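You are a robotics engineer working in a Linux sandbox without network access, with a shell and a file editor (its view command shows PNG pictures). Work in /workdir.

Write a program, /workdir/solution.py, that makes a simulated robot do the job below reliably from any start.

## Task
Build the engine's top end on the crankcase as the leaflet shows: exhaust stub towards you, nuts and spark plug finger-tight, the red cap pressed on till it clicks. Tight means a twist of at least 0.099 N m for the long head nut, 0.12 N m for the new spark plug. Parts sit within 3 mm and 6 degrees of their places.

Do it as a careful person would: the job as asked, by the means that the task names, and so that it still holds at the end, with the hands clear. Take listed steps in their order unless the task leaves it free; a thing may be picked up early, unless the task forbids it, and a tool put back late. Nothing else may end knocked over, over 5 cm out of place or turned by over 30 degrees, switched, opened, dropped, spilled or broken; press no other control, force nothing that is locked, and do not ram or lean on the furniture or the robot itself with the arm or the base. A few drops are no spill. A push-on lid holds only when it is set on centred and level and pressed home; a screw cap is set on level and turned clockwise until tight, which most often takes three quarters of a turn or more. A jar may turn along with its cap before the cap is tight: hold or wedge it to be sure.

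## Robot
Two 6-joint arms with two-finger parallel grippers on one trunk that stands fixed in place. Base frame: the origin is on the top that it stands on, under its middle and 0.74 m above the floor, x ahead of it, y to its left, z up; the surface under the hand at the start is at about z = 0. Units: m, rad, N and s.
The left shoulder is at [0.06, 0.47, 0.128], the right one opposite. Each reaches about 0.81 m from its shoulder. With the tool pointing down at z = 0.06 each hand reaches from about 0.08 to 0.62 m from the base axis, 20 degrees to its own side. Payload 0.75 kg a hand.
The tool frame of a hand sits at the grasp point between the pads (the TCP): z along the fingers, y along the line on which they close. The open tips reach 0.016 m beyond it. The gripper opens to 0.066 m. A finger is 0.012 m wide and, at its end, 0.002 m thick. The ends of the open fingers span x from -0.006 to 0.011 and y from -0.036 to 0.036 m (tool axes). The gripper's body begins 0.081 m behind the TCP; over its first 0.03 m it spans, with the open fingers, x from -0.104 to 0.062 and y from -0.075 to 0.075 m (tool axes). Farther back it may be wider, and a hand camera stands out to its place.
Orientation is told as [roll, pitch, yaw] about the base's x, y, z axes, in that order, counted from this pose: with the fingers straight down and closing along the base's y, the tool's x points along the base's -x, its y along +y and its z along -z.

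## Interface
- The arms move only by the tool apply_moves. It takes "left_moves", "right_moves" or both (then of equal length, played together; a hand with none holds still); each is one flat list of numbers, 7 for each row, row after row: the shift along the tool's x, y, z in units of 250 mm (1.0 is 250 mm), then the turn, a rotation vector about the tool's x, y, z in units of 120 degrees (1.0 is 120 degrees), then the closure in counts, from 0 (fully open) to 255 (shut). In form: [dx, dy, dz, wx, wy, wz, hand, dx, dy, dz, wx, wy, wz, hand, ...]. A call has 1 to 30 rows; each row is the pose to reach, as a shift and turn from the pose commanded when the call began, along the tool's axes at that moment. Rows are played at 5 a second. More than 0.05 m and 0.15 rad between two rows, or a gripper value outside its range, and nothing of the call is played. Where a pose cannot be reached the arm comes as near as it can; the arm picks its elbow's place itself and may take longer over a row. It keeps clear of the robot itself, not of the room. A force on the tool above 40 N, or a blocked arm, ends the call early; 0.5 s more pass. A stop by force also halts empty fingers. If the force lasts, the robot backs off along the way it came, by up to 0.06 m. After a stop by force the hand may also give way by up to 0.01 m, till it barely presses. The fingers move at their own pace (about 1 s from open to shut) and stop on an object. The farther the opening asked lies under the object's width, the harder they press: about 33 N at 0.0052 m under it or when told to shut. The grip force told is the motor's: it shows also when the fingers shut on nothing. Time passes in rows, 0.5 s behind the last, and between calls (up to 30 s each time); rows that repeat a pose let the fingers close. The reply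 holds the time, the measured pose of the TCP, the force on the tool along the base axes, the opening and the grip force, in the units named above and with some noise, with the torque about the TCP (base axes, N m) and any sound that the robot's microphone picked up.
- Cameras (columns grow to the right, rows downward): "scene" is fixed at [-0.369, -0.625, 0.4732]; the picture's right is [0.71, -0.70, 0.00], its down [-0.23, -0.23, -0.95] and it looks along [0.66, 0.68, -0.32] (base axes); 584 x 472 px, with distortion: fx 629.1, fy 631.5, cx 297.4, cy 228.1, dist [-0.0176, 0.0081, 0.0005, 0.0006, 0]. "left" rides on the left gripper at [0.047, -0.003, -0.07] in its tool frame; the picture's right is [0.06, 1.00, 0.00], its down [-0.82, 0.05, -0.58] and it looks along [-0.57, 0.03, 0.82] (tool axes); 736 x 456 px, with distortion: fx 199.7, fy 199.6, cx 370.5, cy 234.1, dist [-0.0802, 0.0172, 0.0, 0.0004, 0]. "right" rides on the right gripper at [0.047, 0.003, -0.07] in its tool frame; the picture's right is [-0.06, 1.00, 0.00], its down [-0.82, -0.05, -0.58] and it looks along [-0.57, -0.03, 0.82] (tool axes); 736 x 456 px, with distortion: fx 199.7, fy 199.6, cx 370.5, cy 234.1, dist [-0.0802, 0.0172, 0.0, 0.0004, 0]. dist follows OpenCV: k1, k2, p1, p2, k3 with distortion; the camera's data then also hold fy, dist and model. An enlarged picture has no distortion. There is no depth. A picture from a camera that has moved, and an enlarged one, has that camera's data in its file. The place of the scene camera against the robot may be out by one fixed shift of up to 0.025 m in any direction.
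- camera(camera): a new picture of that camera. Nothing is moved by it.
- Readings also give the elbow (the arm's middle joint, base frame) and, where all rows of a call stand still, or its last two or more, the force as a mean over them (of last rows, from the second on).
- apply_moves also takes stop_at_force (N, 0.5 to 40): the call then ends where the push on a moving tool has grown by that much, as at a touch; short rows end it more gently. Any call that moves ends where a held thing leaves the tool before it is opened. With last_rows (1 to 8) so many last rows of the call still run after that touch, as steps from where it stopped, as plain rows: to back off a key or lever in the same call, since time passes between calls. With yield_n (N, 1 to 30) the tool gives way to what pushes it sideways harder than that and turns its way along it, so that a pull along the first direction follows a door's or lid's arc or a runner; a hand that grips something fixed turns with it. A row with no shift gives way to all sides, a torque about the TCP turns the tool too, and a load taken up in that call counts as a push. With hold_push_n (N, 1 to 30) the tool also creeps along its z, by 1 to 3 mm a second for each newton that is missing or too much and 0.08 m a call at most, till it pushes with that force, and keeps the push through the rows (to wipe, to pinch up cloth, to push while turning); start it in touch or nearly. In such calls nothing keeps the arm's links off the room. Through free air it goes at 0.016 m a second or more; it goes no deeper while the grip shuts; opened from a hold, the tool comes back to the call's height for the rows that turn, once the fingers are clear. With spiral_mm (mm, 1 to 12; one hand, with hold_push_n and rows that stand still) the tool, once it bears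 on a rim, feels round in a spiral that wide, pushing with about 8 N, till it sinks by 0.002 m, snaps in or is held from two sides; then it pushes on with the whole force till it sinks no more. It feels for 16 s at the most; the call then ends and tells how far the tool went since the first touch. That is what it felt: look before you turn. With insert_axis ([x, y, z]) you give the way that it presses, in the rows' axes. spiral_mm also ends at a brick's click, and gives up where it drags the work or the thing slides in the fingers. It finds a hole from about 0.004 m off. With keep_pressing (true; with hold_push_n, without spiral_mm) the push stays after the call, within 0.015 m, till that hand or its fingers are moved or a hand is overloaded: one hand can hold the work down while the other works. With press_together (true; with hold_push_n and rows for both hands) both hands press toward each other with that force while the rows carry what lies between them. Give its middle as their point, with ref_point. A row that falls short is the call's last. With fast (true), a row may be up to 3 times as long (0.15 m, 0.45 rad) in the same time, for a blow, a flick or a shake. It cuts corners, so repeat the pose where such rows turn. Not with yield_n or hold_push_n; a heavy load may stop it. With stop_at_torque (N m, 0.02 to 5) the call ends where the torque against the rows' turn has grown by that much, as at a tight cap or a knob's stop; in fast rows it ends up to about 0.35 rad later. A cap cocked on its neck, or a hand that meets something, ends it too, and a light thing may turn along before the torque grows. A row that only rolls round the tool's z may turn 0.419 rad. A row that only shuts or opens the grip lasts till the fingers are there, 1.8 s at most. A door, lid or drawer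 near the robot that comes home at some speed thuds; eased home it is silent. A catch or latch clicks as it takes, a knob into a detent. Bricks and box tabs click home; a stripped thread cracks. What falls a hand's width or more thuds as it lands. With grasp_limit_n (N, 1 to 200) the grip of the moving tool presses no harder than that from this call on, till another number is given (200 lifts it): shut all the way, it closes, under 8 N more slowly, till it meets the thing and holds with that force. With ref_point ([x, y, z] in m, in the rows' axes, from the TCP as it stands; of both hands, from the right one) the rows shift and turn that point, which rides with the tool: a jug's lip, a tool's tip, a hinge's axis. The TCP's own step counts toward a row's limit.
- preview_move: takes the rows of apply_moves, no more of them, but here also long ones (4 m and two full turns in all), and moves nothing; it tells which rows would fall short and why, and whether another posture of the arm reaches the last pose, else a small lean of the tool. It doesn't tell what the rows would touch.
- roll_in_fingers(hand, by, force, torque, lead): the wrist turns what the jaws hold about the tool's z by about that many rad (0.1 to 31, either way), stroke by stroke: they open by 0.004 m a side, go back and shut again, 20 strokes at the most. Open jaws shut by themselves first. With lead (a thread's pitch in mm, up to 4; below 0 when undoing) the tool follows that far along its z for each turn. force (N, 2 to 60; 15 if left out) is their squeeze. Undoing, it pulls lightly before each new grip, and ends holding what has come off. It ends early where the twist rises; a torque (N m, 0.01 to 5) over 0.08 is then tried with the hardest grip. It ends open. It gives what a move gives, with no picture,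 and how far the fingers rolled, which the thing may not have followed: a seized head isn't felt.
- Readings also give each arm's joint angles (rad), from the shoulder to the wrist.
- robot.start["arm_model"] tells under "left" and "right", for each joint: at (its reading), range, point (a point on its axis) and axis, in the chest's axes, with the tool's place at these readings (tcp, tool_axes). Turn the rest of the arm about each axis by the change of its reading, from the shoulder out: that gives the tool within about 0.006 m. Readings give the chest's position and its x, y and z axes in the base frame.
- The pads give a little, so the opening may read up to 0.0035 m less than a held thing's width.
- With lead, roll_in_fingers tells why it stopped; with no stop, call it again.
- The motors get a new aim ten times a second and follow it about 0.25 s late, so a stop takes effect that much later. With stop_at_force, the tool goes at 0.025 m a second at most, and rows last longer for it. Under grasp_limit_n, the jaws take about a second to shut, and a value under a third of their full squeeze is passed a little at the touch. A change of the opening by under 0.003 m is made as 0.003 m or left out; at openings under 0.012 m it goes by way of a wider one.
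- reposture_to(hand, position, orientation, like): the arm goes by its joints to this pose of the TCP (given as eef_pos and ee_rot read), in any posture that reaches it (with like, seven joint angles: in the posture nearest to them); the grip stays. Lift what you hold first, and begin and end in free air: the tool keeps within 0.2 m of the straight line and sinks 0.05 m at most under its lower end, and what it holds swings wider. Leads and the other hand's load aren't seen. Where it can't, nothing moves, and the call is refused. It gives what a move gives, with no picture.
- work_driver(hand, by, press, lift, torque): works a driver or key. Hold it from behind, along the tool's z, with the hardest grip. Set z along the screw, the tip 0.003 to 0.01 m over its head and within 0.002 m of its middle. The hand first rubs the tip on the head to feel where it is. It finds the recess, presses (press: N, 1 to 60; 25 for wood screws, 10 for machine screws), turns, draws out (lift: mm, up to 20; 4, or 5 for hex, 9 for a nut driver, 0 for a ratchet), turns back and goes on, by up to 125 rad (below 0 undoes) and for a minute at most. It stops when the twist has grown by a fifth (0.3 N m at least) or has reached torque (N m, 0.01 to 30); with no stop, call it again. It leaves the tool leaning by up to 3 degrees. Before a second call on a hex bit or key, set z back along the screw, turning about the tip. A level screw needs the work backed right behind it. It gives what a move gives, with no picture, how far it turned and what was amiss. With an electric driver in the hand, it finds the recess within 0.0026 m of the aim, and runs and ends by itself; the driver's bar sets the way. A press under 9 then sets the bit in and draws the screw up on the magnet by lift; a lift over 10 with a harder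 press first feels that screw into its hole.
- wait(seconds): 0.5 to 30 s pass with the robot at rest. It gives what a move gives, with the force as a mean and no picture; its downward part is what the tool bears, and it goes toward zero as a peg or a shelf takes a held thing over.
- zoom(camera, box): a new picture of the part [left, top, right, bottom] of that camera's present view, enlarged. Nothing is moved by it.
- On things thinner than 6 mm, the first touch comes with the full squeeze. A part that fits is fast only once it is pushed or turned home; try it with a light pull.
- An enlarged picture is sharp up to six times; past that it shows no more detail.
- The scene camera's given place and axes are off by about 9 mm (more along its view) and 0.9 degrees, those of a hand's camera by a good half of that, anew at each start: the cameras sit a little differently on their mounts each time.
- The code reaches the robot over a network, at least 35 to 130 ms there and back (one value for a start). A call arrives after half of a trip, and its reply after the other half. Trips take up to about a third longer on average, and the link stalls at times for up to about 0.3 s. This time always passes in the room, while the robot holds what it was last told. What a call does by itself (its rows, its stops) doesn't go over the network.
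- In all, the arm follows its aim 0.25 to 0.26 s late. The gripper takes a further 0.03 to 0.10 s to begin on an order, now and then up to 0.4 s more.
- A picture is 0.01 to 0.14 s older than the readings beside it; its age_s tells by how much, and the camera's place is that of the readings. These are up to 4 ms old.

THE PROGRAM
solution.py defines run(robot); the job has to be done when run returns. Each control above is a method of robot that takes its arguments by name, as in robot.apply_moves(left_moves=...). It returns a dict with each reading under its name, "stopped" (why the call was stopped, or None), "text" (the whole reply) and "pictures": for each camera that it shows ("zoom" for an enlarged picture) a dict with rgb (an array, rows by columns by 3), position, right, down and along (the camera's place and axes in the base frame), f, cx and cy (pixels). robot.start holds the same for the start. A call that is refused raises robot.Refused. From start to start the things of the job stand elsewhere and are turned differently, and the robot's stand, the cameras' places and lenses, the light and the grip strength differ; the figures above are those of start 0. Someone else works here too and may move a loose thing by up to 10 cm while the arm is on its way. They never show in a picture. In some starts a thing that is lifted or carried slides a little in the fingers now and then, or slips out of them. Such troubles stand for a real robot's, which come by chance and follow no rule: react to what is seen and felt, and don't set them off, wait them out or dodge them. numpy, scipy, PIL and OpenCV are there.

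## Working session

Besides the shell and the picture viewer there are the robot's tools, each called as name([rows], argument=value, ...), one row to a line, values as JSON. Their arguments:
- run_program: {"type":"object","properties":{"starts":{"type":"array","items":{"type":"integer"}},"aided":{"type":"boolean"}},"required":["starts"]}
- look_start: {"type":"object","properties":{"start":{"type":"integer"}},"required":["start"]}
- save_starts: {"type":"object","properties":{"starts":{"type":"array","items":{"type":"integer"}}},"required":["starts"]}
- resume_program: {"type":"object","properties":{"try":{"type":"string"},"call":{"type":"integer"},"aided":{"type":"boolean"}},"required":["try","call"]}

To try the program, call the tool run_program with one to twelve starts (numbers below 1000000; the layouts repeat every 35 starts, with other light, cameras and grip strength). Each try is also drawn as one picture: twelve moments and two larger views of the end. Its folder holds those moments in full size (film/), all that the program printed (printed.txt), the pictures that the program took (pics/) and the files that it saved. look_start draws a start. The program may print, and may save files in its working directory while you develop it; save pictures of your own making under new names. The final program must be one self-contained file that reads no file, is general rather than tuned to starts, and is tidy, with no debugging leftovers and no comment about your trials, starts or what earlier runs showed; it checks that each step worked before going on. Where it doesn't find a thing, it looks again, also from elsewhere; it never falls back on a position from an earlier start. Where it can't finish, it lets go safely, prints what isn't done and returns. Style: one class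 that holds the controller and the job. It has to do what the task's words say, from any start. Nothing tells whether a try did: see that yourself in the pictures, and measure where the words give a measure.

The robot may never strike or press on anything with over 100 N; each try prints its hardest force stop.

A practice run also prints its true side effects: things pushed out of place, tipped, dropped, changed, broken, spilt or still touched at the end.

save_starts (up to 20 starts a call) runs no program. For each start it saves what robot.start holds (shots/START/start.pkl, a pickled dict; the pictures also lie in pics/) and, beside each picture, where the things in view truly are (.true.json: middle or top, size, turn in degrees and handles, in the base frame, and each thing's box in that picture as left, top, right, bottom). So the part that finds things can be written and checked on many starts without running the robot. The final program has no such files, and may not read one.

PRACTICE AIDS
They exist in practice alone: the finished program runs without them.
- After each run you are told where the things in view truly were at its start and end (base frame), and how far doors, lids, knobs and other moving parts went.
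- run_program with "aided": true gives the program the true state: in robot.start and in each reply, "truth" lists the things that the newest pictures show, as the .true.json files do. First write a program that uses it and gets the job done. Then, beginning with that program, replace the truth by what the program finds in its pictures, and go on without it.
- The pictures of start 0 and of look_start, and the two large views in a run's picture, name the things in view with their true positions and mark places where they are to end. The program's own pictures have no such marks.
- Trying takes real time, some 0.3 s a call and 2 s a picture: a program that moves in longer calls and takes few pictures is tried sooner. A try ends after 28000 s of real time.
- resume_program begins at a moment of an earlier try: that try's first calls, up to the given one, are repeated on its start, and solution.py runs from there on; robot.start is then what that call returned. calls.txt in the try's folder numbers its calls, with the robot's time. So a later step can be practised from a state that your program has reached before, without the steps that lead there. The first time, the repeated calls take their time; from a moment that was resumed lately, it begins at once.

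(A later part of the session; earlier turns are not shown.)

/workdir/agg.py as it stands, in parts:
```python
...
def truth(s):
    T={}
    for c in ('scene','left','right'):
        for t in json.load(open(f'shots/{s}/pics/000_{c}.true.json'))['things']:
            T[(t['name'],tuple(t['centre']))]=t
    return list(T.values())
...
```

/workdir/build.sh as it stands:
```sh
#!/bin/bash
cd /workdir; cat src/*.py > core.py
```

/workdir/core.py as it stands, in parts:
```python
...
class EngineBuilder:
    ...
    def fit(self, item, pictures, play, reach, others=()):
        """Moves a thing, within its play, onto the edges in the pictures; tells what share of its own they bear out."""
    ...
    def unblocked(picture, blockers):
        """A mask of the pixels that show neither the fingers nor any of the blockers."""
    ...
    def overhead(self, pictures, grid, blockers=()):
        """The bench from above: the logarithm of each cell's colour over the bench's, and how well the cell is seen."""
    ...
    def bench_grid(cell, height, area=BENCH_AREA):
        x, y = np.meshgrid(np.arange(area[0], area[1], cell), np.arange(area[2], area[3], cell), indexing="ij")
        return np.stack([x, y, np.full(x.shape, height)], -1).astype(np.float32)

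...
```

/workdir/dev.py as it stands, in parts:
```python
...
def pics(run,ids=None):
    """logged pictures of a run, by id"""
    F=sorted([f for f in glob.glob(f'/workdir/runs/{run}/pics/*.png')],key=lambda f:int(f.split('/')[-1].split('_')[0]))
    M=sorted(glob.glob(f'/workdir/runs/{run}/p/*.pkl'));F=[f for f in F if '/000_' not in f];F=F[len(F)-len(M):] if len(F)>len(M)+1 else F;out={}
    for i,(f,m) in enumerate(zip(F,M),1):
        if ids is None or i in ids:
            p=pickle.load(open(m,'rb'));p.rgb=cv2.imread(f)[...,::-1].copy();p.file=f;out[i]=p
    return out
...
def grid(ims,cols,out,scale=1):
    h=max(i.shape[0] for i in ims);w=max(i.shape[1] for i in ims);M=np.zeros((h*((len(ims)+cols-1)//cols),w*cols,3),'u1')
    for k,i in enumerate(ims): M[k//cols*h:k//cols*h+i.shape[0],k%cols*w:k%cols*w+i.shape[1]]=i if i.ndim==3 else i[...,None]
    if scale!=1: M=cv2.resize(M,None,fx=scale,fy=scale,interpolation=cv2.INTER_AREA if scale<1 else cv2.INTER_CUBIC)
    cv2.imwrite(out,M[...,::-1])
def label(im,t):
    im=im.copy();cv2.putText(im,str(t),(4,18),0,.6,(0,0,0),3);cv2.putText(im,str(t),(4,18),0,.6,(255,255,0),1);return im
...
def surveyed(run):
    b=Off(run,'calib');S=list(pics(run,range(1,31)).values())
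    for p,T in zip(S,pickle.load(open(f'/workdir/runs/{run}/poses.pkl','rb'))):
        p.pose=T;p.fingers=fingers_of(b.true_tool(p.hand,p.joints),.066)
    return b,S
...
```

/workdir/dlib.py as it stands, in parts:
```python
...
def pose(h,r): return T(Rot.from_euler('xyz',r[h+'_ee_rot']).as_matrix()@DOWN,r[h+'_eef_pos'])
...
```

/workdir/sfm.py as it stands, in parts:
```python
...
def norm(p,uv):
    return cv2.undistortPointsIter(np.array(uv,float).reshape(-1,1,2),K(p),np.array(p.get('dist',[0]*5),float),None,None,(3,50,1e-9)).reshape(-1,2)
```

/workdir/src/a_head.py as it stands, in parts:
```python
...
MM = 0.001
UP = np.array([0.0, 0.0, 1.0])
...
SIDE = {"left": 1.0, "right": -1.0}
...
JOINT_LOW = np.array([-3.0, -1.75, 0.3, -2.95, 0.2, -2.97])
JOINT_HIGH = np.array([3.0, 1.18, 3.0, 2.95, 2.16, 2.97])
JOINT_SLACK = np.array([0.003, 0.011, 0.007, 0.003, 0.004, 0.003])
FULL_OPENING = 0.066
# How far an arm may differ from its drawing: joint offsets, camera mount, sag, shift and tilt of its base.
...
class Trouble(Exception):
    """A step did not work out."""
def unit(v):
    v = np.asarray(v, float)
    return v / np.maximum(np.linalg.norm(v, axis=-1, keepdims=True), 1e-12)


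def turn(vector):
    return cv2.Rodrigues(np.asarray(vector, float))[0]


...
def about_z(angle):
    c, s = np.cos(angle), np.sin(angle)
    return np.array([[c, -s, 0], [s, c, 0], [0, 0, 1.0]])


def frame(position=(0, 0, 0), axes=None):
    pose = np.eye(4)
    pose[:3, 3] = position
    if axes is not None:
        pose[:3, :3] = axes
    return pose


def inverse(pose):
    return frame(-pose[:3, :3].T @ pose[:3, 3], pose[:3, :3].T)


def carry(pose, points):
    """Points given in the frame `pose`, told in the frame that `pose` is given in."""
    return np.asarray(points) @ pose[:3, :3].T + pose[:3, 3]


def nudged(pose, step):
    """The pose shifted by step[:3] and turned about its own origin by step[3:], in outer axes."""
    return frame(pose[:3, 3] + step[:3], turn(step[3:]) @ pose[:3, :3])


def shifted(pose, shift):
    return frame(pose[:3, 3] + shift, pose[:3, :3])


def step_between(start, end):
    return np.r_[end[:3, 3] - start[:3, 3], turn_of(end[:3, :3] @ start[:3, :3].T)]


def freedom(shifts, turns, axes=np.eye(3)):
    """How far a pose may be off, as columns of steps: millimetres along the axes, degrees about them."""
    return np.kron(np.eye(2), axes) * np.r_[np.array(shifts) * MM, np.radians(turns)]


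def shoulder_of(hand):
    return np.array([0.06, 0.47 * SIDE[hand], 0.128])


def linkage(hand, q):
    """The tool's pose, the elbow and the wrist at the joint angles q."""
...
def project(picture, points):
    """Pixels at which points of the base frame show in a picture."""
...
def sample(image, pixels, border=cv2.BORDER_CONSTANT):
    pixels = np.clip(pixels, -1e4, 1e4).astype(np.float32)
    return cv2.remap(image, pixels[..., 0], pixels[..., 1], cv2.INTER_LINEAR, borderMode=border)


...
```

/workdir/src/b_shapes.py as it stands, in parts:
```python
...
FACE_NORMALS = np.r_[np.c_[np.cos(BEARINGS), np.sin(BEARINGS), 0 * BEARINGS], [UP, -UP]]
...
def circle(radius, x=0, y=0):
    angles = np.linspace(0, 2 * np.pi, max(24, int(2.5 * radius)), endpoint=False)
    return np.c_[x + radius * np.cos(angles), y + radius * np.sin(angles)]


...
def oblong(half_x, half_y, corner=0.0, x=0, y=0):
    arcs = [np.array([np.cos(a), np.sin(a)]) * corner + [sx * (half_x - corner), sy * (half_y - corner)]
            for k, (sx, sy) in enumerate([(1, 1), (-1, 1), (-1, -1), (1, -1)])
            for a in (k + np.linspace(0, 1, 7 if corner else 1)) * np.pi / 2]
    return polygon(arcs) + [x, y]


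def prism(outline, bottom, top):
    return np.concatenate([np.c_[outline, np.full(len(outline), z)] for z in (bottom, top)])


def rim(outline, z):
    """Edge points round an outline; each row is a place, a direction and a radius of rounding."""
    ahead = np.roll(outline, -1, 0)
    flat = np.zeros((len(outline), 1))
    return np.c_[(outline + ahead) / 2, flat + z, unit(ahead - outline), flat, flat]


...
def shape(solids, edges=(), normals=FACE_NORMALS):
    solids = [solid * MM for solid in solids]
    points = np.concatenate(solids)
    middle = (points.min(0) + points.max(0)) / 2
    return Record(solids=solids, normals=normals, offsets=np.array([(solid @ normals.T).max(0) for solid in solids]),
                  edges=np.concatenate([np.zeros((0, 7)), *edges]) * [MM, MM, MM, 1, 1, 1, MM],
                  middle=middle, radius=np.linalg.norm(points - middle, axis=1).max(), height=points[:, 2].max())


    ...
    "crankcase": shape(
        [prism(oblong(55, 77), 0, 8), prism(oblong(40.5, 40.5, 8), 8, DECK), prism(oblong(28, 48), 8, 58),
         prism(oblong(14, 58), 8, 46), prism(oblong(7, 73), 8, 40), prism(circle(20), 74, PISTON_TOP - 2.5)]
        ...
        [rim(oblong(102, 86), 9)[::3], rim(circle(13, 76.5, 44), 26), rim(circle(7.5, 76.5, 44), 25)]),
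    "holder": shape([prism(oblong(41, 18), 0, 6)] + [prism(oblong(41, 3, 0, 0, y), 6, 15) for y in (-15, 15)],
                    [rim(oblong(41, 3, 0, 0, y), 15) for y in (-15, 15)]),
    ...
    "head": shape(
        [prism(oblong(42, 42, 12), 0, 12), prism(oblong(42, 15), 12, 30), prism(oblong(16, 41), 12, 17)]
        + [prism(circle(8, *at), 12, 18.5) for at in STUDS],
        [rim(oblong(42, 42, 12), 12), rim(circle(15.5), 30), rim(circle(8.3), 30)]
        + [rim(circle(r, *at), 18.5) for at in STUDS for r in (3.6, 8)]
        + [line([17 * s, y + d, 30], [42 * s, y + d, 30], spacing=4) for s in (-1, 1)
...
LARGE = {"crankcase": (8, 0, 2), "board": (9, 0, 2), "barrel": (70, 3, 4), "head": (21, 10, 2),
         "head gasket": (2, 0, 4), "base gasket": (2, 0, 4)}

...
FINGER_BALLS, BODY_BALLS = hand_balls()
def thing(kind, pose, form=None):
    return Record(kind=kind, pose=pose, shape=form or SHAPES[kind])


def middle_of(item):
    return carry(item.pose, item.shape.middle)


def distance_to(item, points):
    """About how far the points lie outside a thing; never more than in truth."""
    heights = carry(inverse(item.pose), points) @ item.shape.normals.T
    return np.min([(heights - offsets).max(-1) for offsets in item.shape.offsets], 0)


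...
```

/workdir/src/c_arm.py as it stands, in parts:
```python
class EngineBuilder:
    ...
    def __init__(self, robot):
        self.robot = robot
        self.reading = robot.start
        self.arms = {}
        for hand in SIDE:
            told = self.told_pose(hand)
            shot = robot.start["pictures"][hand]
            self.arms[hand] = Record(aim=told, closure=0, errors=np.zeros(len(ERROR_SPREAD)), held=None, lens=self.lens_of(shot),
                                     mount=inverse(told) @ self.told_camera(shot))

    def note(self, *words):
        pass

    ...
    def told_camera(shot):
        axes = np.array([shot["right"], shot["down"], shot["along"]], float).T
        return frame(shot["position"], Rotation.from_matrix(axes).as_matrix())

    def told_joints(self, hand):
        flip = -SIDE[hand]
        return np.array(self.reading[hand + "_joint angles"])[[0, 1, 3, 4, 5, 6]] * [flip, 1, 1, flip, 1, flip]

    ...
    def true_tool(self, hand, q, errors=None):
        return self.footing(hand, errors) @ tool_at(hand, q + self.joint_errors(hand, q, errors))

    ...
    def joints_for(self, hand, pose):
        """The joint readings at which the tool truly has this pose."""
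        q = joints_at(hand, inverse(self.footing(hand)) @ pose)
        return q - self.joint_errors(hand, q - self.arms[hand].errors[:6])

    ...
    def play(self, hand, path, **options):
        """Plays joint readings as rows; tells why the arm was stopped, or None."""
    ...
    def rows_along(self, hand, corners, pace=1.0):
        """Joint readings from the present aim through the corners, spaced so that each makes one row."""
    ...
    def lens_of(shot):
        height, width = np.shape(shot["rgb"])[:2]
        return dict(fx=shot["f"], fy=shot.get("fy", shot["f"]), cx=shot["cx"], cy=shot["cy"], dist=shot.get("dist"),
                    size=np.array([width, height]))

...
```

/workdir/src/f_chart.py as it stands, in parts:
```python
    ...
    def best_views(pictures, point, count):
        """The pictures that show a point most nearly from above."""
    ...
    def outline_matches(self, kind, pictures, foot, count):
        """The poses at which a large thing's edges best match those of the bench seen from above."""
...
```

```bash
cd /workdir; ls runs runs/007_start0 runs/008_start0 | head -80; ls v; cat agg.py; cat mont.py; python3 -c "
import agg
for t in agg.truth(0): print(t)
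"
```

```text
runs:
001_start0
004_start0
004_start105
004_start35
004_start70
005_start0
005_start14
005_start35
006_start0
006_start26
006_start29
006_start3
007_start0
008_start0
008_start1
008_start10
008_start11
008_start2
008_start3
008_start4
008_start5
008_start6
008_start7
008_start8
008_start9

runs/007_start0:
calls.pkl
calls.txt
calls_full.txt
film
film.png
log.txt
p
pics
printed.txt
solution.py

runs/008_start0:
calls.pkl
calls.txt
calls_full.txt
film
film.png
log.txt
p
pics
poses.pkl
printed.txt
solution.py
state_calib.pkl
state_survey.pkl
a.png
b.png
c.png
c1.txt
c2.txt
l0.png
l1.png
l2.png
mos0.npy
mos1.npy
mos10.npy
mos11.npy
mos2.npy
mos3.npy
mos4.npy
mos5.npy
mos6.npy
mos7.npy
mos8.npy
mos9.npy
o1.txt
o2.txt
poses7.pkl
import json,pickle,numpy as np
def truth(s):
    T={}
    for c in ('scene','left','right'):
        for t in json.load(open(f'shots/{s}/pics/000_{c}.true.json'))['things']:
            T[(t['name'],tuple(t['centre']))]=t
    return list(T.values())
if __name__=='__main__':
  import collections
  by=collections.defaultdict(list)
  for s in range(35):
    st=pickle.load(open(f'shots/{s}/start.pkl','rb'))
    T=truth(s)
    for t in T: by[t['name']].append((s,t))
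    p=st['pictures']
    print(s,np.round(p['scene']['position'],2),round(p['scene']['f']),p['scene']['rgb'].shape[:2],round(p['left']['f']),round(p['right']['f']),p['left']['rgb'].shape[:2],np.round(st['left_eef_pos'],2),np.round(st['right_eef_pos'],2),np.round(st['arm_model']['left']['point'][1],2),np.round(st['chest position'],3),len(T))
  for k,v in by.items():
    c=np.array([t['centre'] for s,t in v])
    print(k,len(v),c.min(0),c.max(0),set(tuple(t['size']) for s,t in v),collections.Counter(t['tilt'] for s,t in v),collections.Counter(tuple(t['foot_top_z']) for s,t in v))
  print(st.keys(), p['left'].keys())
import sys
from PIL import Image, ImageDraw
def mont(files,out,cols=2,scale=1.0,label=True):
    ims=[Image.open(f).convert('RGB') for f in files]
    ims=[i.resize((int(i.width*scale),int(i.height*scale)),Image.LANCZOS) for i in ims]
    w=max(i.width for i in ims);h=max(i.height for i in ims)
    rows=(len(ims)+cols-1)//cols
    M=Image.new('RGB',(w*cols,h*rows))
    for k,i in enumerate(ims):
        if label:
            d=ImageDraw.Draw(i); t='/'.join(files[k].split('/')[-3::2]); d.rectangle([0,0,6*len(t)+4,12],fill=(0,0,0)); d.text((2,0),t,fill=(255,255,0))
        M.paste(i,((k%cols)*w,(k//cols)*h))
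    M.save(out)
if __name__=='__main__':
    mont(sys.argv[4:],sys.argv[1],int(sys.argv[2]),float(sys.argv[3]))
{'name': 'grey base gasket', 'centre': [0.278, 0.267, 0.016], 'size': [0.076, 0.076, 0.002], 'yaw': -87.0, 'tilt': 0, 'foot_top_z': [0.015, 0.017], 'box': [626, 100, 722, 161]}
{'name': 'copper head gasket', 'centre': [0.417, 0.292, 0.016], 'size': [0.076, 0.076, 0.002], 'yaw': -96.0, 'tilt': 0, 'foot_top_z': [0.015, 0.017], 'box': [609, 193, 652, 225]}
{'name': 'black cylinder barrel', 'centre': [0.407, 0.161, 0.035], 'size': [0.082, 0.112, 0.07], 'yaw': -60.0, 'tilt': 0, 'foot_top_z': [0.0, 0.07], 'box': [537, 180, 611, 224]}
{'name': 'finned cylinder head', 'centre': [0.221, 0.113, 0.015], 'size': [0.084, 0.084, 0.03], 'yaw': 30.0, 'tilt': 0, 'foot_top_z': [0.0, 0.03], 'box': [547, 45, 639, 135]}
{'name': 'hollow dowel', 'centre': [0.28, -0.286, 0.016], 'size': [0.01, 0.01, 0.014], 'yaw': -11.0, 'tilt': 0, 'foot_top_z': [0.009, 0.023], 'box': [325, 136, 333, 144]}
{'name': 'thick washer', 'centre': [0.308, -0.162, 0.021], 'size': [0.016, 0.016, 0.003], 'yaw': -90.0, 'tilt': 0, 'foot_top_z': [0.019, 0.022], 'box': [400, 151, 410, 161]}
{'name': 'hollow dowel', 'centre': [0.507, -0.248, 0.007], 'size': [0.01, 0.01, 0.014], 'yaw': -25.0, 'tilt': 0, 'foot_top_z': [0.0, 0.014]}
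{'name': 'thick washer', 'centre': [0.308, -0.206, 0.021], 'size': [0.016, 0.016, 0.003], 'yaw': -90.0, 'tilt': 0, 'foot_top_z': [0.019, 0.022], 'box': [374, 151, 384, 161]}
{'name': 'hollow dowel', 'centre': [0.149, -0.197, 0.007], 'size': [0.01, 0.01, 0.014], 'yaw': 147.0, 'tilt': 0, 'foot_top_z': [0.0, 0.014], 'box': [381, 29, 388, 41]}
{'name': 'thick washer', 'centre': [0.308, -0.25, 0.021], 'size': [0.016, 0.016, 0.003], 'yaw': -90.0, 'tilt': 0, 'foot_top_z': [0.019, 0.022], 'box': [347, 152, 356, 162]}
{'name': 'thick washer', 'centre': [0.308, -0.294, 0.021], 'size': [0.016, 0.016, 0.003], 'yaw': -90.0, 'tilt': 0, 'foot_top_z': [0.019, 0.022], 'box': [321, 153, 330, 163]}
{'name': 'long head nut', 'centre': [0.196, -0.006, 0.007], 'size': [0.013, 0.015, 0.024], 'yaw': 144.0, 'tilt': 90, 'foot_top_z': [0.0, 0.013], 'box': [502, 65, 523, 86]}
{'name': 'long head nut', 'centre': [0.416, -0.022, 0.007], 'size': [0.013, 0.015, 0.024], 'yaw': -150.0, 'tilt': 90, 'foot_top_z': [0.0, 0.013]}
{'name': 'long head nut', 'centre': [0.418, -0.271, 0.016], 'size': [0.013, 0.015, 0.024], 'yaw': -54.0, 'tilt': 90, 'foot_top_z': [0.009, 0.022], 'box': [340, 208, 352, 222]}
{'name': 'long head nut', 'centre': [0.494, -0.027, 0.007], 'size': [0.013, 0.015, 0.024], 'yaw': 122.0, 'tilt': 90, 'foot_top_z': [0.0, 0.013]}
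{'name': 'new spark plug', 'centre': [0.171, -0.117, 0.01], 'size': [0.024, 0.021, 0.069], 'yaw': 60.0, 'tilt': 90, 'foot_top_z': [0.0, 0.021], 'box': [423, 21, 463, 81]}
```

View /workdir/start0/pics/000_scene.png

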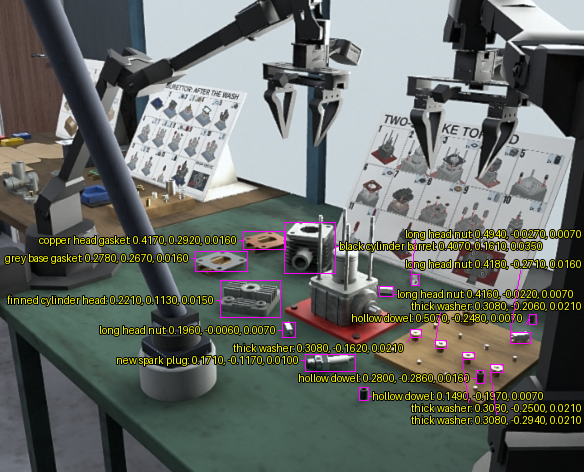

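```bash
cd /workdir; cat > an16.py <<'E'
from dev import *
P=pics('007_start0',range(15,33))
grid([label(P[i].rgb,i) for i in range(15,33) if i in P],4,'v/a.png',.55)
E
python3 an16.py
```

```text
(no output)
```

View /workdir/v/a.png

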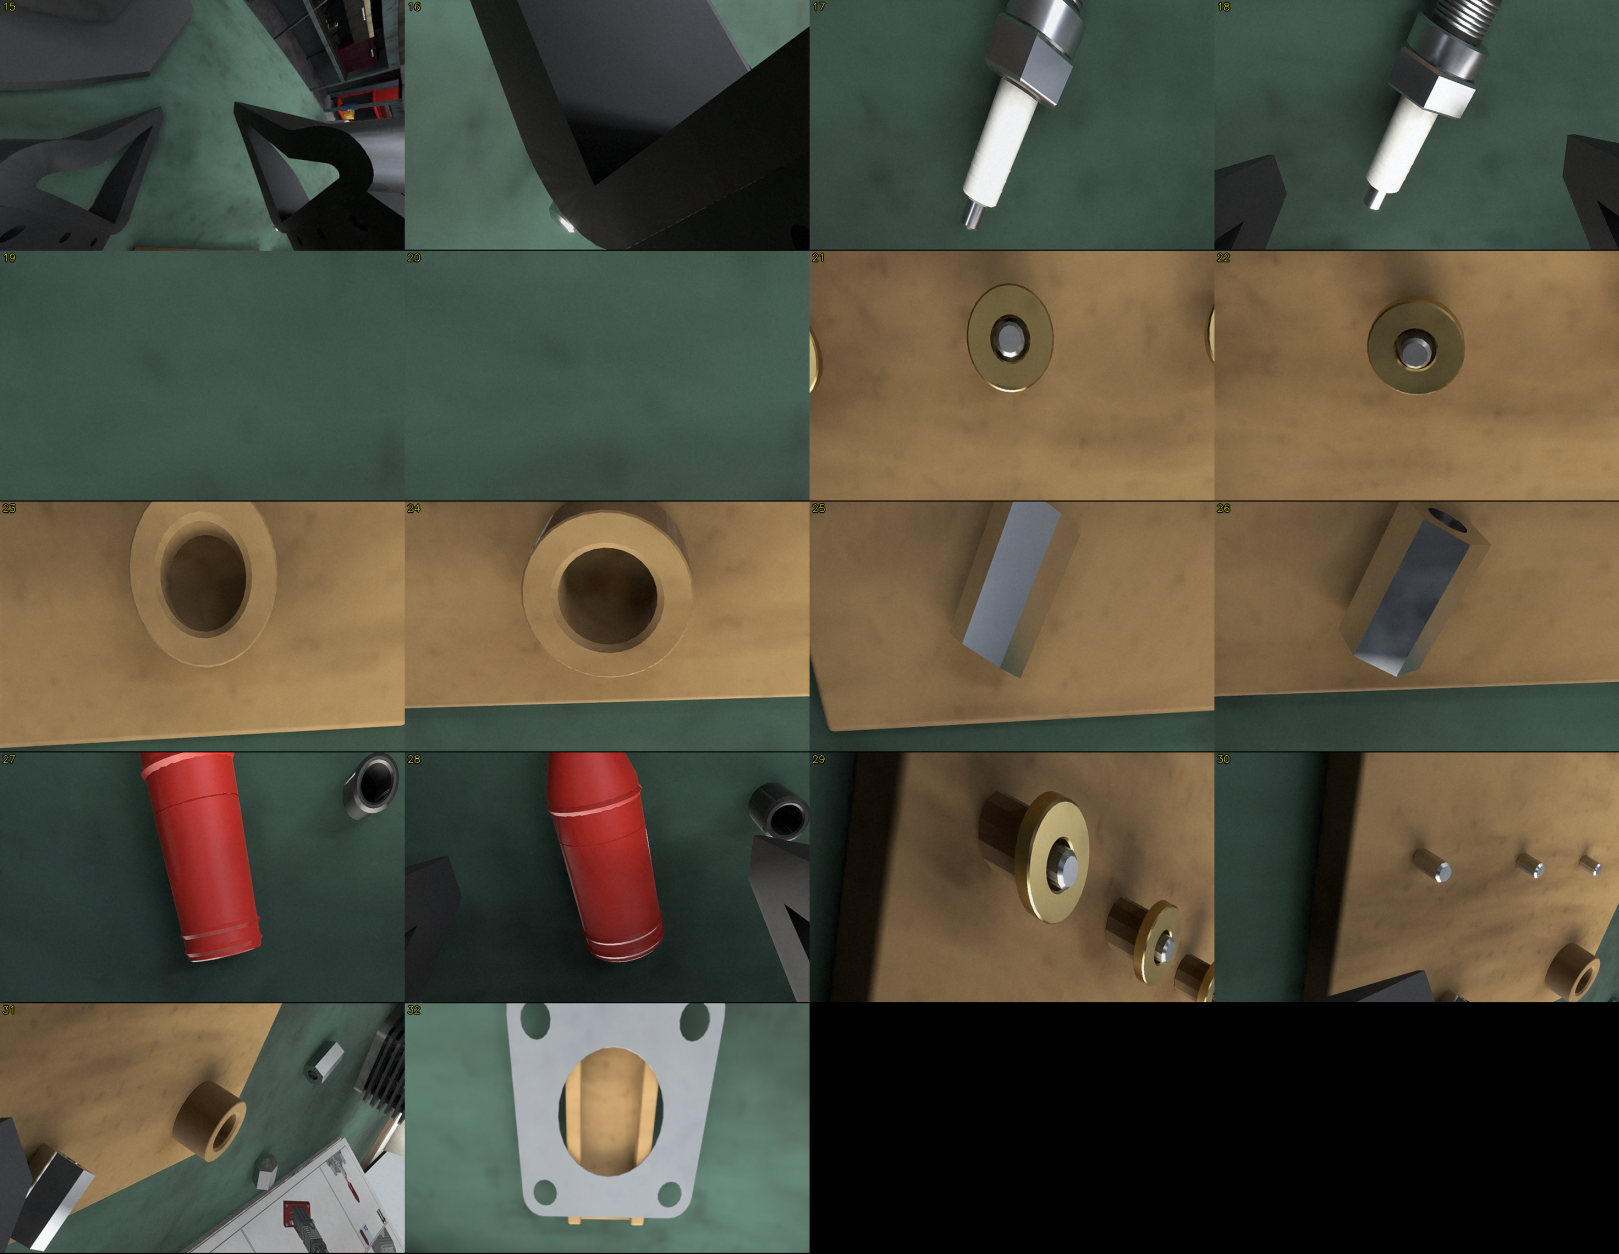

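```bash
cd /workdir; cat > an17.py <<'E'
from dev import *
out=[]
for s in (0,1,2,3,4,5):
    b,S=surveyed('008_start%d'%s)
    g=b.bench_grid(.002,0,(0,.9,-.62,.62));m,w=b.overhead(S,g)
    im=np.clip(np.exp(m)*[60,95,80],0,255).astype('u1')[::-1,::-1].copy()
    for x in np.arange(0,.9,.1): cv2.putText(im,'%.1f'%x,(0,int((.9-x)/.002)),0,.4,(255,255,0),1)
    out.append(im)
grid(out,3,'v/a.png',.85)
E
python3 an17.py; sed -n 1,12p runs/008_start0/calls.txt | cut -c1-200; tail -3 runs/008_start0/calls.txt | cut -c1-200
```

```text
1 3.2 s apply_moves
2 5.4 s apply_moves
3 6.6 s apply_moves
4 6.7 s camera
5 8.3 s apply_moves
6 8.4 s camera
7 12.2 s apply_moves
8 12.3 s camera
9 13.9 s apply_moves
10 14.0 s camera
11 17.6 s apply_moves
12 17.7 s camera
62 89.4 s apply_moves
63 89.5 s camera
64 92.3 s apply_moves
```

View /workdir/v/a.png

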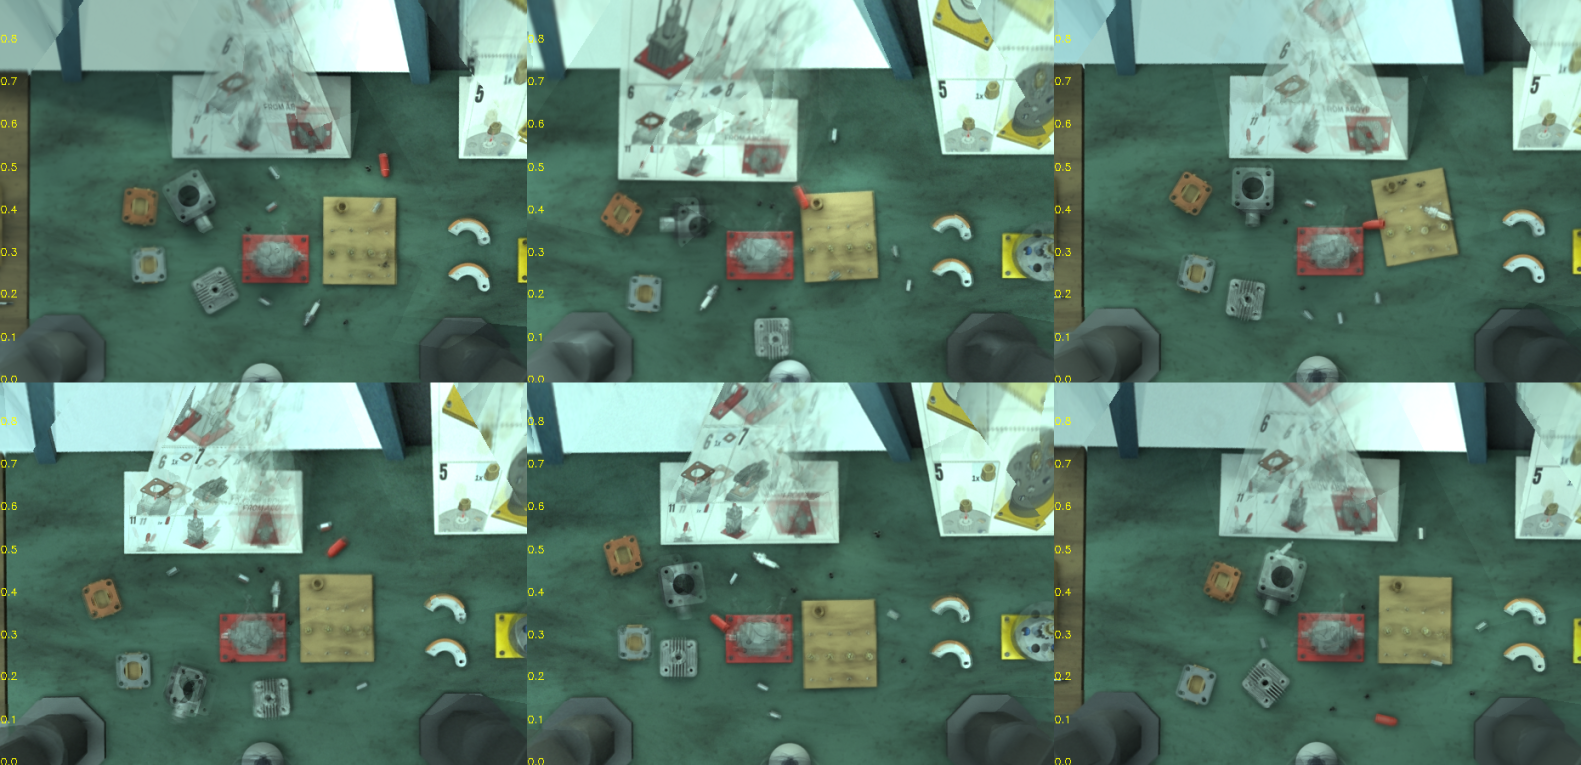

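```bash
cd /workdir; cat > an18.py <<'E'
from dev import *
out=[]
for s,x0,y0 in ((0,.522,-.001),(3,.49,.118)):
    b,S=surveyed('008_start%d'%s);R=[]
    u,v=np.meshgrid(np.arange(.25,-.25,-.002),np.arange(.36,-.02,-.002))
    for lean in range(10,45,2):
      for dx in (0,.005,.01):
        a=np.radians(lean);G=np.stack([x0+dx+v*np.sin(a),y0+u,v*np.cos(a)],-1);L=[];W=[]
        for p in S:
            px=project(p,G);m=sample(b.unblocked(p,[]),px)*(unit(G-p.pose[:3,3])@p.pose[:3,2]>.4);L.append(sample(p.rgb,px).astype(float));W.append(m)
        L=np.array(L);W=np.array(W)[...,None];mu=(L*W).sum(0)/(W.sum(0)+1e-6)
        R.append((cv2.Laplacian(mu[60:170,40:210],-1).std(),lean,dx,mu))
    r=max(R,key=lambda r:r[0]);print(r[:3]);out.append(r[3].astype('u1'))
grid(out,2,'v/a.png',2)
E
python3 an18.py
```

```text
(np.float64(20.88395517942548), 30, 0)
(np.float64(24.54991838101911), 30, 0)
```

View /workdir/v/a.png

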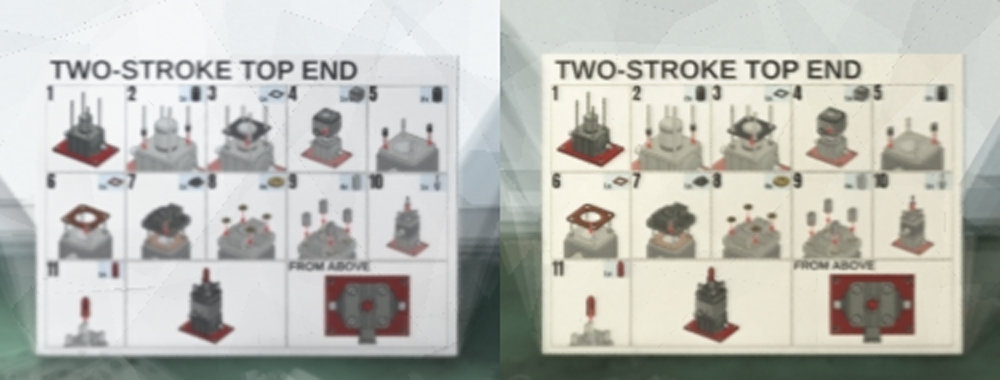

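```bash
cd /workdir
python3 - <<'E'
import re
p='src/b_shapes.py';s=open(p).read()
s=s.replace('''    "holder": shape(''','''    "leaflet": shape([np.r_[prism(oblong(95, 210)[::20], 0, 0), prism(oblong(20, 210, 0, 75, 0)[::20], 260, 260),
                            [(x, y, z) for x, z in ((-95, 0), (55, 260), (95, 0)) for y in (-210, 210)]]],
                     [rim(oblong(95, 210), 0)[::3]], normals=np.r_[FACE_NORMALS, [unit([-260, 0, 150])]]),
    "mast": shape([prism(circle(55), 0, 100), prism(circle(45), 100, 900)]),
    "arm base": shape([prism(circle(112), 0, 25), prism(circle(85), 25, 170)]),
    "holder": shape(''')
s=s.replace('''"base gasket": (2, 0, 4)}''','''"base gasket": (2, 0, 4), "leaflet": (0, 0, 2)}''')
s=s.replace('oblong(42, 42, 12)','oblong(42, 42, 10)').replace('for r in (3.6, 8)]','for r in (3.6, 8.5)]').replace('prism(circle(8, *at), 12, 18.5)','prism(circle(8.5, *at), 12, 18.5)')
s=s.replace('oblong(40.5, 40.5, 8)','oblong(41, 41, 8)')
s=s.replace('middle=middle, radius','points=points, middle=middle, radius')
open(p,'w').write(s)
p='src/c_arm.py';s=open(p).read()
s=s.replace('''held=None, lens=self.lens_of(shot),
                                     mount=inverse(told) @ self.told_camera(shot))''','''held=None, grip=None,
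                                     lag=np.array([-JOINT_SLACK, JOINT_SLACK]), lens=self.lens_of(shot),
                                     mount=inverse(told) @ self.told_camera(shot))
        self.things = [thing("mast", frame())] + [thing("arm base", frame(shoulder_of(hand) * [1, 1, 0])) for hand in SIDE]''')
open(p,'w').write(s)
E
cat > src/g_move.py <<'E'
    # ---- keeping clear of things ----

    def reach(self, hand, pose):
        """The joint readings for a pose, or None where the arm cannot take it."""
        q = self.joints_for(hand, pose)
        return q if (q > JOINT_LOW).all() and (q < JOINT_HIGH).all() else None

    def reach_leaning(self, hand, pose):
        """The joint readings for a pose, with the tool leaning towards the shoulder as far as the arm's length demands."""
        axis = unit(np.cross(UP, shoulder_of(hand) - pose[:3, 3]))
        for angle in np.arange(0, 0.7, 0.015):
            q = self.reach(hand, frame(pose[:3, 3], turn(axis * angle) @ pose[:3, :3]))
            if q is not None:
                return q
        return None

    def gaps(self, hand, q, opening, load=None, skip=()):
        """How near the arm and its load (a thing in the tool's frame) come to the bench and to each thing close by."""
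        tool = self.true_tool(hand, q)
        _, elbow, wrist = linkage(hand, q + self.arms[hand].errors[:6])
        finger = FINGER_BALLS + [0, opening / 2, 0, 0]
        balls = np.r_[finger, finger * [1, -1, 1, 1], BODY_BALLS]
        if load is not None:
            balls = np.r_[balls, np.pad(carry(load.pose, load.shape.points), ((0, 0), (0, 1)))]
        points = np.r_[carry(tool, balls[:, :3]), np.linspace(wrist, elbow, 7)]
        radii = np.r_[balls[:, 3], np.full(7, 0.045)]
        gaps = [(points[:, 2] - radii).min()]
        for item in self.things:
            if not any(item is other for other in skip):
                near = np.linalg.norm(points - middle_of(item), axis=1) - radii < item.shape.radius + 0.03
                if near.any():
                    gaps.append((distance_to(item, points[near]) - radii[near]).min())
        return np.array(gaps)

    def opening(self, hand):
        return self.reading[hand + "_opening"]

    def shaft(self, hand, pose, opening, load=None, skip=()):
        """Joint readings from a pose straight up into free air, or None where the hand would touch something."""
        path = []
        for rise in np.arange(0, 0.25, 8 * MM):
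            path.append(self.reach_leaning(hand, shifted(pose, rise * UP)))
            if path[-1] is None or self.gaps(hand, path[-1], opening, skip=skip).min() < 0:
                return None
            if self.gaps(hand, path[-1], opening, load).min() > TRAVEL_GAP + 2 * MM:
                return path
        return None

    def route(self, hand, start, goal):
        """Corners of a way between two joint readings that keeps clear of everything."""
        opening, load = self.opening(hand), self.arms[hand].grip
        room = min(TRAVEL_GAP, *(self.gaps(hand, q, opening, load).min() - 2 * MM for q in (start, goal)))

        def clear(a, b):
            count = int(np.abs(b - a) @ [0.6, 0.6, 0.45, 0.25, 0.25, 0.12] / 0.012) + 2
            shares = np.linspace(0, 1, count)[np.argsort(np.arange(count) * 0.618 % 1)]
            for share in shares:
                wanted = min(2 * TRAVEL_GAP, room + 0.2 * 0.012 * count * min(share, 1 - share))
                if self.gaps(hand, a + (b - a) * share, opening, load).min() < wanted:
                    return False
            return True

        def raised(q, level):
            tucked = np.array([q[0], -0.35, 1.75, 0, 1.6, q[5]])
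            return tucked if level == 3 else q - np.array([0, 0.13 * level, 0, 0, 0, 0])

        for a, b in sorted(np.ndindex(4, 4), key=sum):
            corners = [start] + [raised(start, a)] * (a > 0) + [raised(goal, b)] * (b > 0) + [goal]
            if all(clear(*leg) for leg in zip(corners, corners[1:])):
                return corners[1:]
        raise Trouble(f"no clear way for the {hand} arm")

    # ---- moving precisely with joints that stick ----

    def follow(self, hand, path, pace=1.0, learn=True, **options):
        """Takes the joints through the path, aiming each beyond its goal by what friction holds it back."""
        arm = self.arms[hand]
        last, heading = self.told_joints(hand), np.zeros(6)
        aims = []
        for q in path:
            moves = np.abs(q - last) > 0.7 * MM
            heading, last = np.where(moves, np.sign(q - last), heading), np.where(moves, q, last)
            aims.append(q + arm.lag.mean(0) + heading * np.ptp(arm.lag, axis=0) / 2)
        rows = self.rows_along(hand, aims, pace) + [aims[-1]] * 2 + [path[-1] + arm.lag.mean(0)]
        before = self.told_joints(hand)
        stopped = self.play(hand, rows, **options)
        miss = path[-1] - self.told_joints(hand)
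        self.note("  follow", hand, len(rows), "dq", (path[-1] - before) * 1e3, "miss", (miss * 1e3).round(1), "lag", (arm.lag * 1e3).round(1).tolist(), "q", path[-1].round(2))
        if learn and not stopped:
            arm.lag += 0.8 * np.clip(miss, -0.02, 0.02) * np.array([heading < 0, heading > 0])
        return stopped

    def travel(self, hand, goal):
        if self.follow(hand, self.route(hand, self.told_joints(hand), goal), learn=False):
            raise Trouble(f"the {hand} arm was stopped on its way")

    def settle(self, hand, pose, point=(0, 0, 0), sideways=0.35 * MM, upwards=0.8 * MM):
        """Brings the tool to a pose, minding most where a point of the tool's frame lies in plan."""
        for attempt in range(7):
            q, at = self.told_joints(hand), frame(point)
            now = self.tool(hand) @ at
            miss = step_between(now, pose @ at)
            self.note("  settle", attempt, (miss[:3] * 1e3).round(2), np.degrees(miss[3:]).round(2))
            weights = 1 / np.array([sideways, sideways, upwards, 0.008, 0.008, 0.008])
            if np.linalg.norm(miss * weights) < 1.3:
                break
            slopes = np.array([step_between(now, self.true_tool(hand, q + d) @ at) for d in 1e-4 * np.eye(6)]).T / 1e-4
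            best = None
            for joints in ([3, 4, 5], [0, 3, 4, 5], [0, 2, 3, 4, 5], [0, 1, 2, 3, 4, 5]):
                change = np.zeros(6)
                change[joints] = np.linalg.lstsq(slopes[:, joints] * weights[:, None], miss * weights, rcond=None)[0]
                if np.linalg.norm((slopes @ change - miss) * weights) < 0.9:
                    break
            exact = self.reach(hand, pose)
            self.follow(hand, [exact if len(joints) == 6 and exact is not None else np.clip(q + change, JOINT_LOW, JOINT_HIGH)])
        return np.linalg.norm(miss[:2])

    def glide(self, hand, pose, spacing=6 * MM, **options):
        """Moves the tool straight to a pose; tells why it was stopped, or None."""
        now = self.tool(hand)
        step = step_between(now, pose)
        count = int(np.linalg.norm(step[:3]) / spacing) + 1
        path = [self.reach_leaning(hand, nudged(now, step * (k + 1) / count)) for k in range(count)]
        if any(q is None for q in path):
            raise Trouble(f"a place is out of the {hand} arm's reach")
        return self.follow(hand, path, **options)

    def set_opening(self, hand, opening, **options):
        arm = self.arms[hand]
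        arm.closure = float(np.clip(255 * (1 - opening / FULL_OPENING), 0, 255))
        self.reading = self.robot.apply_moves(**{hand + "_moves": [0.0] * 6 + [arm.closure]}, **options)

E
sed -i 's/^FULL_OPENING = 0.066/FULL_OPENING = 0.066\nTRAVEL_GAP = 0.012/' src/a_head.py
cat >> src/f_chart.py <<'E'
    def find_large(self, pictures):
        found = {}
        for kind in ("crankcase", "leaflet", "board", "barrel", "head", "base gasket"):
            gasket = kind == "base gasket"
            for pose in self.outline_matches(kind, pictures, 15 * MM * gasket, 1 + gasket):
                turns = {"board": 2, "barrel": 4}.get(kind, 1)
                if kind in ("crankcase", "leaflet") and pose[0, 0] < 0:
                    pose = pose @ frame(axes=about_z(np.pi))
                rivals = [thing(kind, pose @ frame(axes=about_z(2 * np.pi * k / turns))) for k in range(turns)]
                views = self.best_views(pictures, middle_of(rivals[0]), 5)
                supports = [self.fit(item, views, freedom([3, 3, 0], [0, 0, 3]), 6 * MM) for item in rivals if kind != "leaflet"]
                item = rivals[np.argmax(supports)] if supports else rivals[0]
                self.note(kind, np.round(supports, 3), item.pose[:3, 3], np.degrees(np.arctan2(item.pose[1, 0], item.pose[0, 0])).round(1))
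                found.setdefault(kind, []).append(item)
        return found

E
./build.sh; cat > an19.py <<'E'
from dev import *
import sys
for s in sys.argv[1:]:
    b,S=surveyed('008_start'+s);F=b.find_large(S)
    if s=='0': pickle.dump({k:[i.pose for i in v] for k,v in F.items()},open('v/large0.pkl','wb'))
E
python3 an19.py 0 1 3
```

```text
crankcase match 0.62 [ 0.29 -0.03]
crankcase [0.451] [ 0.2896 -0.0293  0.    ] -0.3
leaflet match 0.47 [0.622 0.004]
leaflet [] [0.622 0.004 0.   ] 0.0
board match 0.84 [ 0.332 -0.228]
board [0.736 0.727] [ 0.3312 -0.2277  0.    ] -0.3
barrel match 0.69 [0.416 0.168]
barrel [0.287 0.304 0.295 0.304] [0.4152 0.1683 0.    ] 119.0
head match 0.5 [0.216 0.114]
head [0.421] [0.2164 0.1135 0.    ] 119.1
base gasket match 0.67 [0.274 0.268]
base gasket match 0.55 [0.412 0.292]
base gasket [0.566] [0.2735 0.2681 0.015 ] 2.2
base gasket [0.493] [0.4123 0.2916 0.015 ] 86.1
crankcase match 0.59 [0.298 0.072]
crankcase [0.466] [0.2976 0.0708 0.    ] 0.1
leaflet match 0.56 [0.568 0.194]
leaflet [] [0.568 0.194 0.   ] -0.2
board match 0.77 [ 0.34  -0.116]
board [0.693 0.6  ] [ 0.3409 -0.1158  0.    ] 3.2
barrel match 0.64 [0.376 0.238]
barrel [0.409 0.425 0.411 0.42 ] [0.3754 0.2374 0.    ] 91.8
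head match 0.35 [0.11  0.042]
head [0.473] [0.1082 0.0414 0.    ] 1.7
base gasket match 0.64 [0.208 0.34 ]
base gasket match 0.53 [0.394 0.396]
base gasket [0.536] [0.209  0.3404 0.015 ] 86.0
base gasket [0.522] [0.3929 0.3967 0.015 ] 59.5
crankcase match 0.63 [0.298 0.024]
crankcase [0.493] [0.2981 0.0241 0.    ] 0.9
leaflet match 0.54 [0.592 0.118]
leaflet [] [0.592 0.118 0.   ] 0.0
board match 0.83 [ 0.342 -0.174]
board [0.755 0.716] [ 0.3425 -0.1738  0.    ] 0.6
barrel match 0.7 [0.184 0.182]
barrel [0.51  0.612 0.503 0.615] [0.1844 0.1815 0.    ] -16.1
head match 0.48 [ 0.158 -0.022]
head [0.549] [ 0.1585 -0.0211  0.    ] 4.9
base gasket match 0.65 [0.39 0.38]
base gasket match 0.64 [0.22  0.302]
base gasket [0.712] [0.39   0.3796 0.015 ] 19.0
base gasket [0.784] [0.2206 0.3027 0.015 ] 2.1
```

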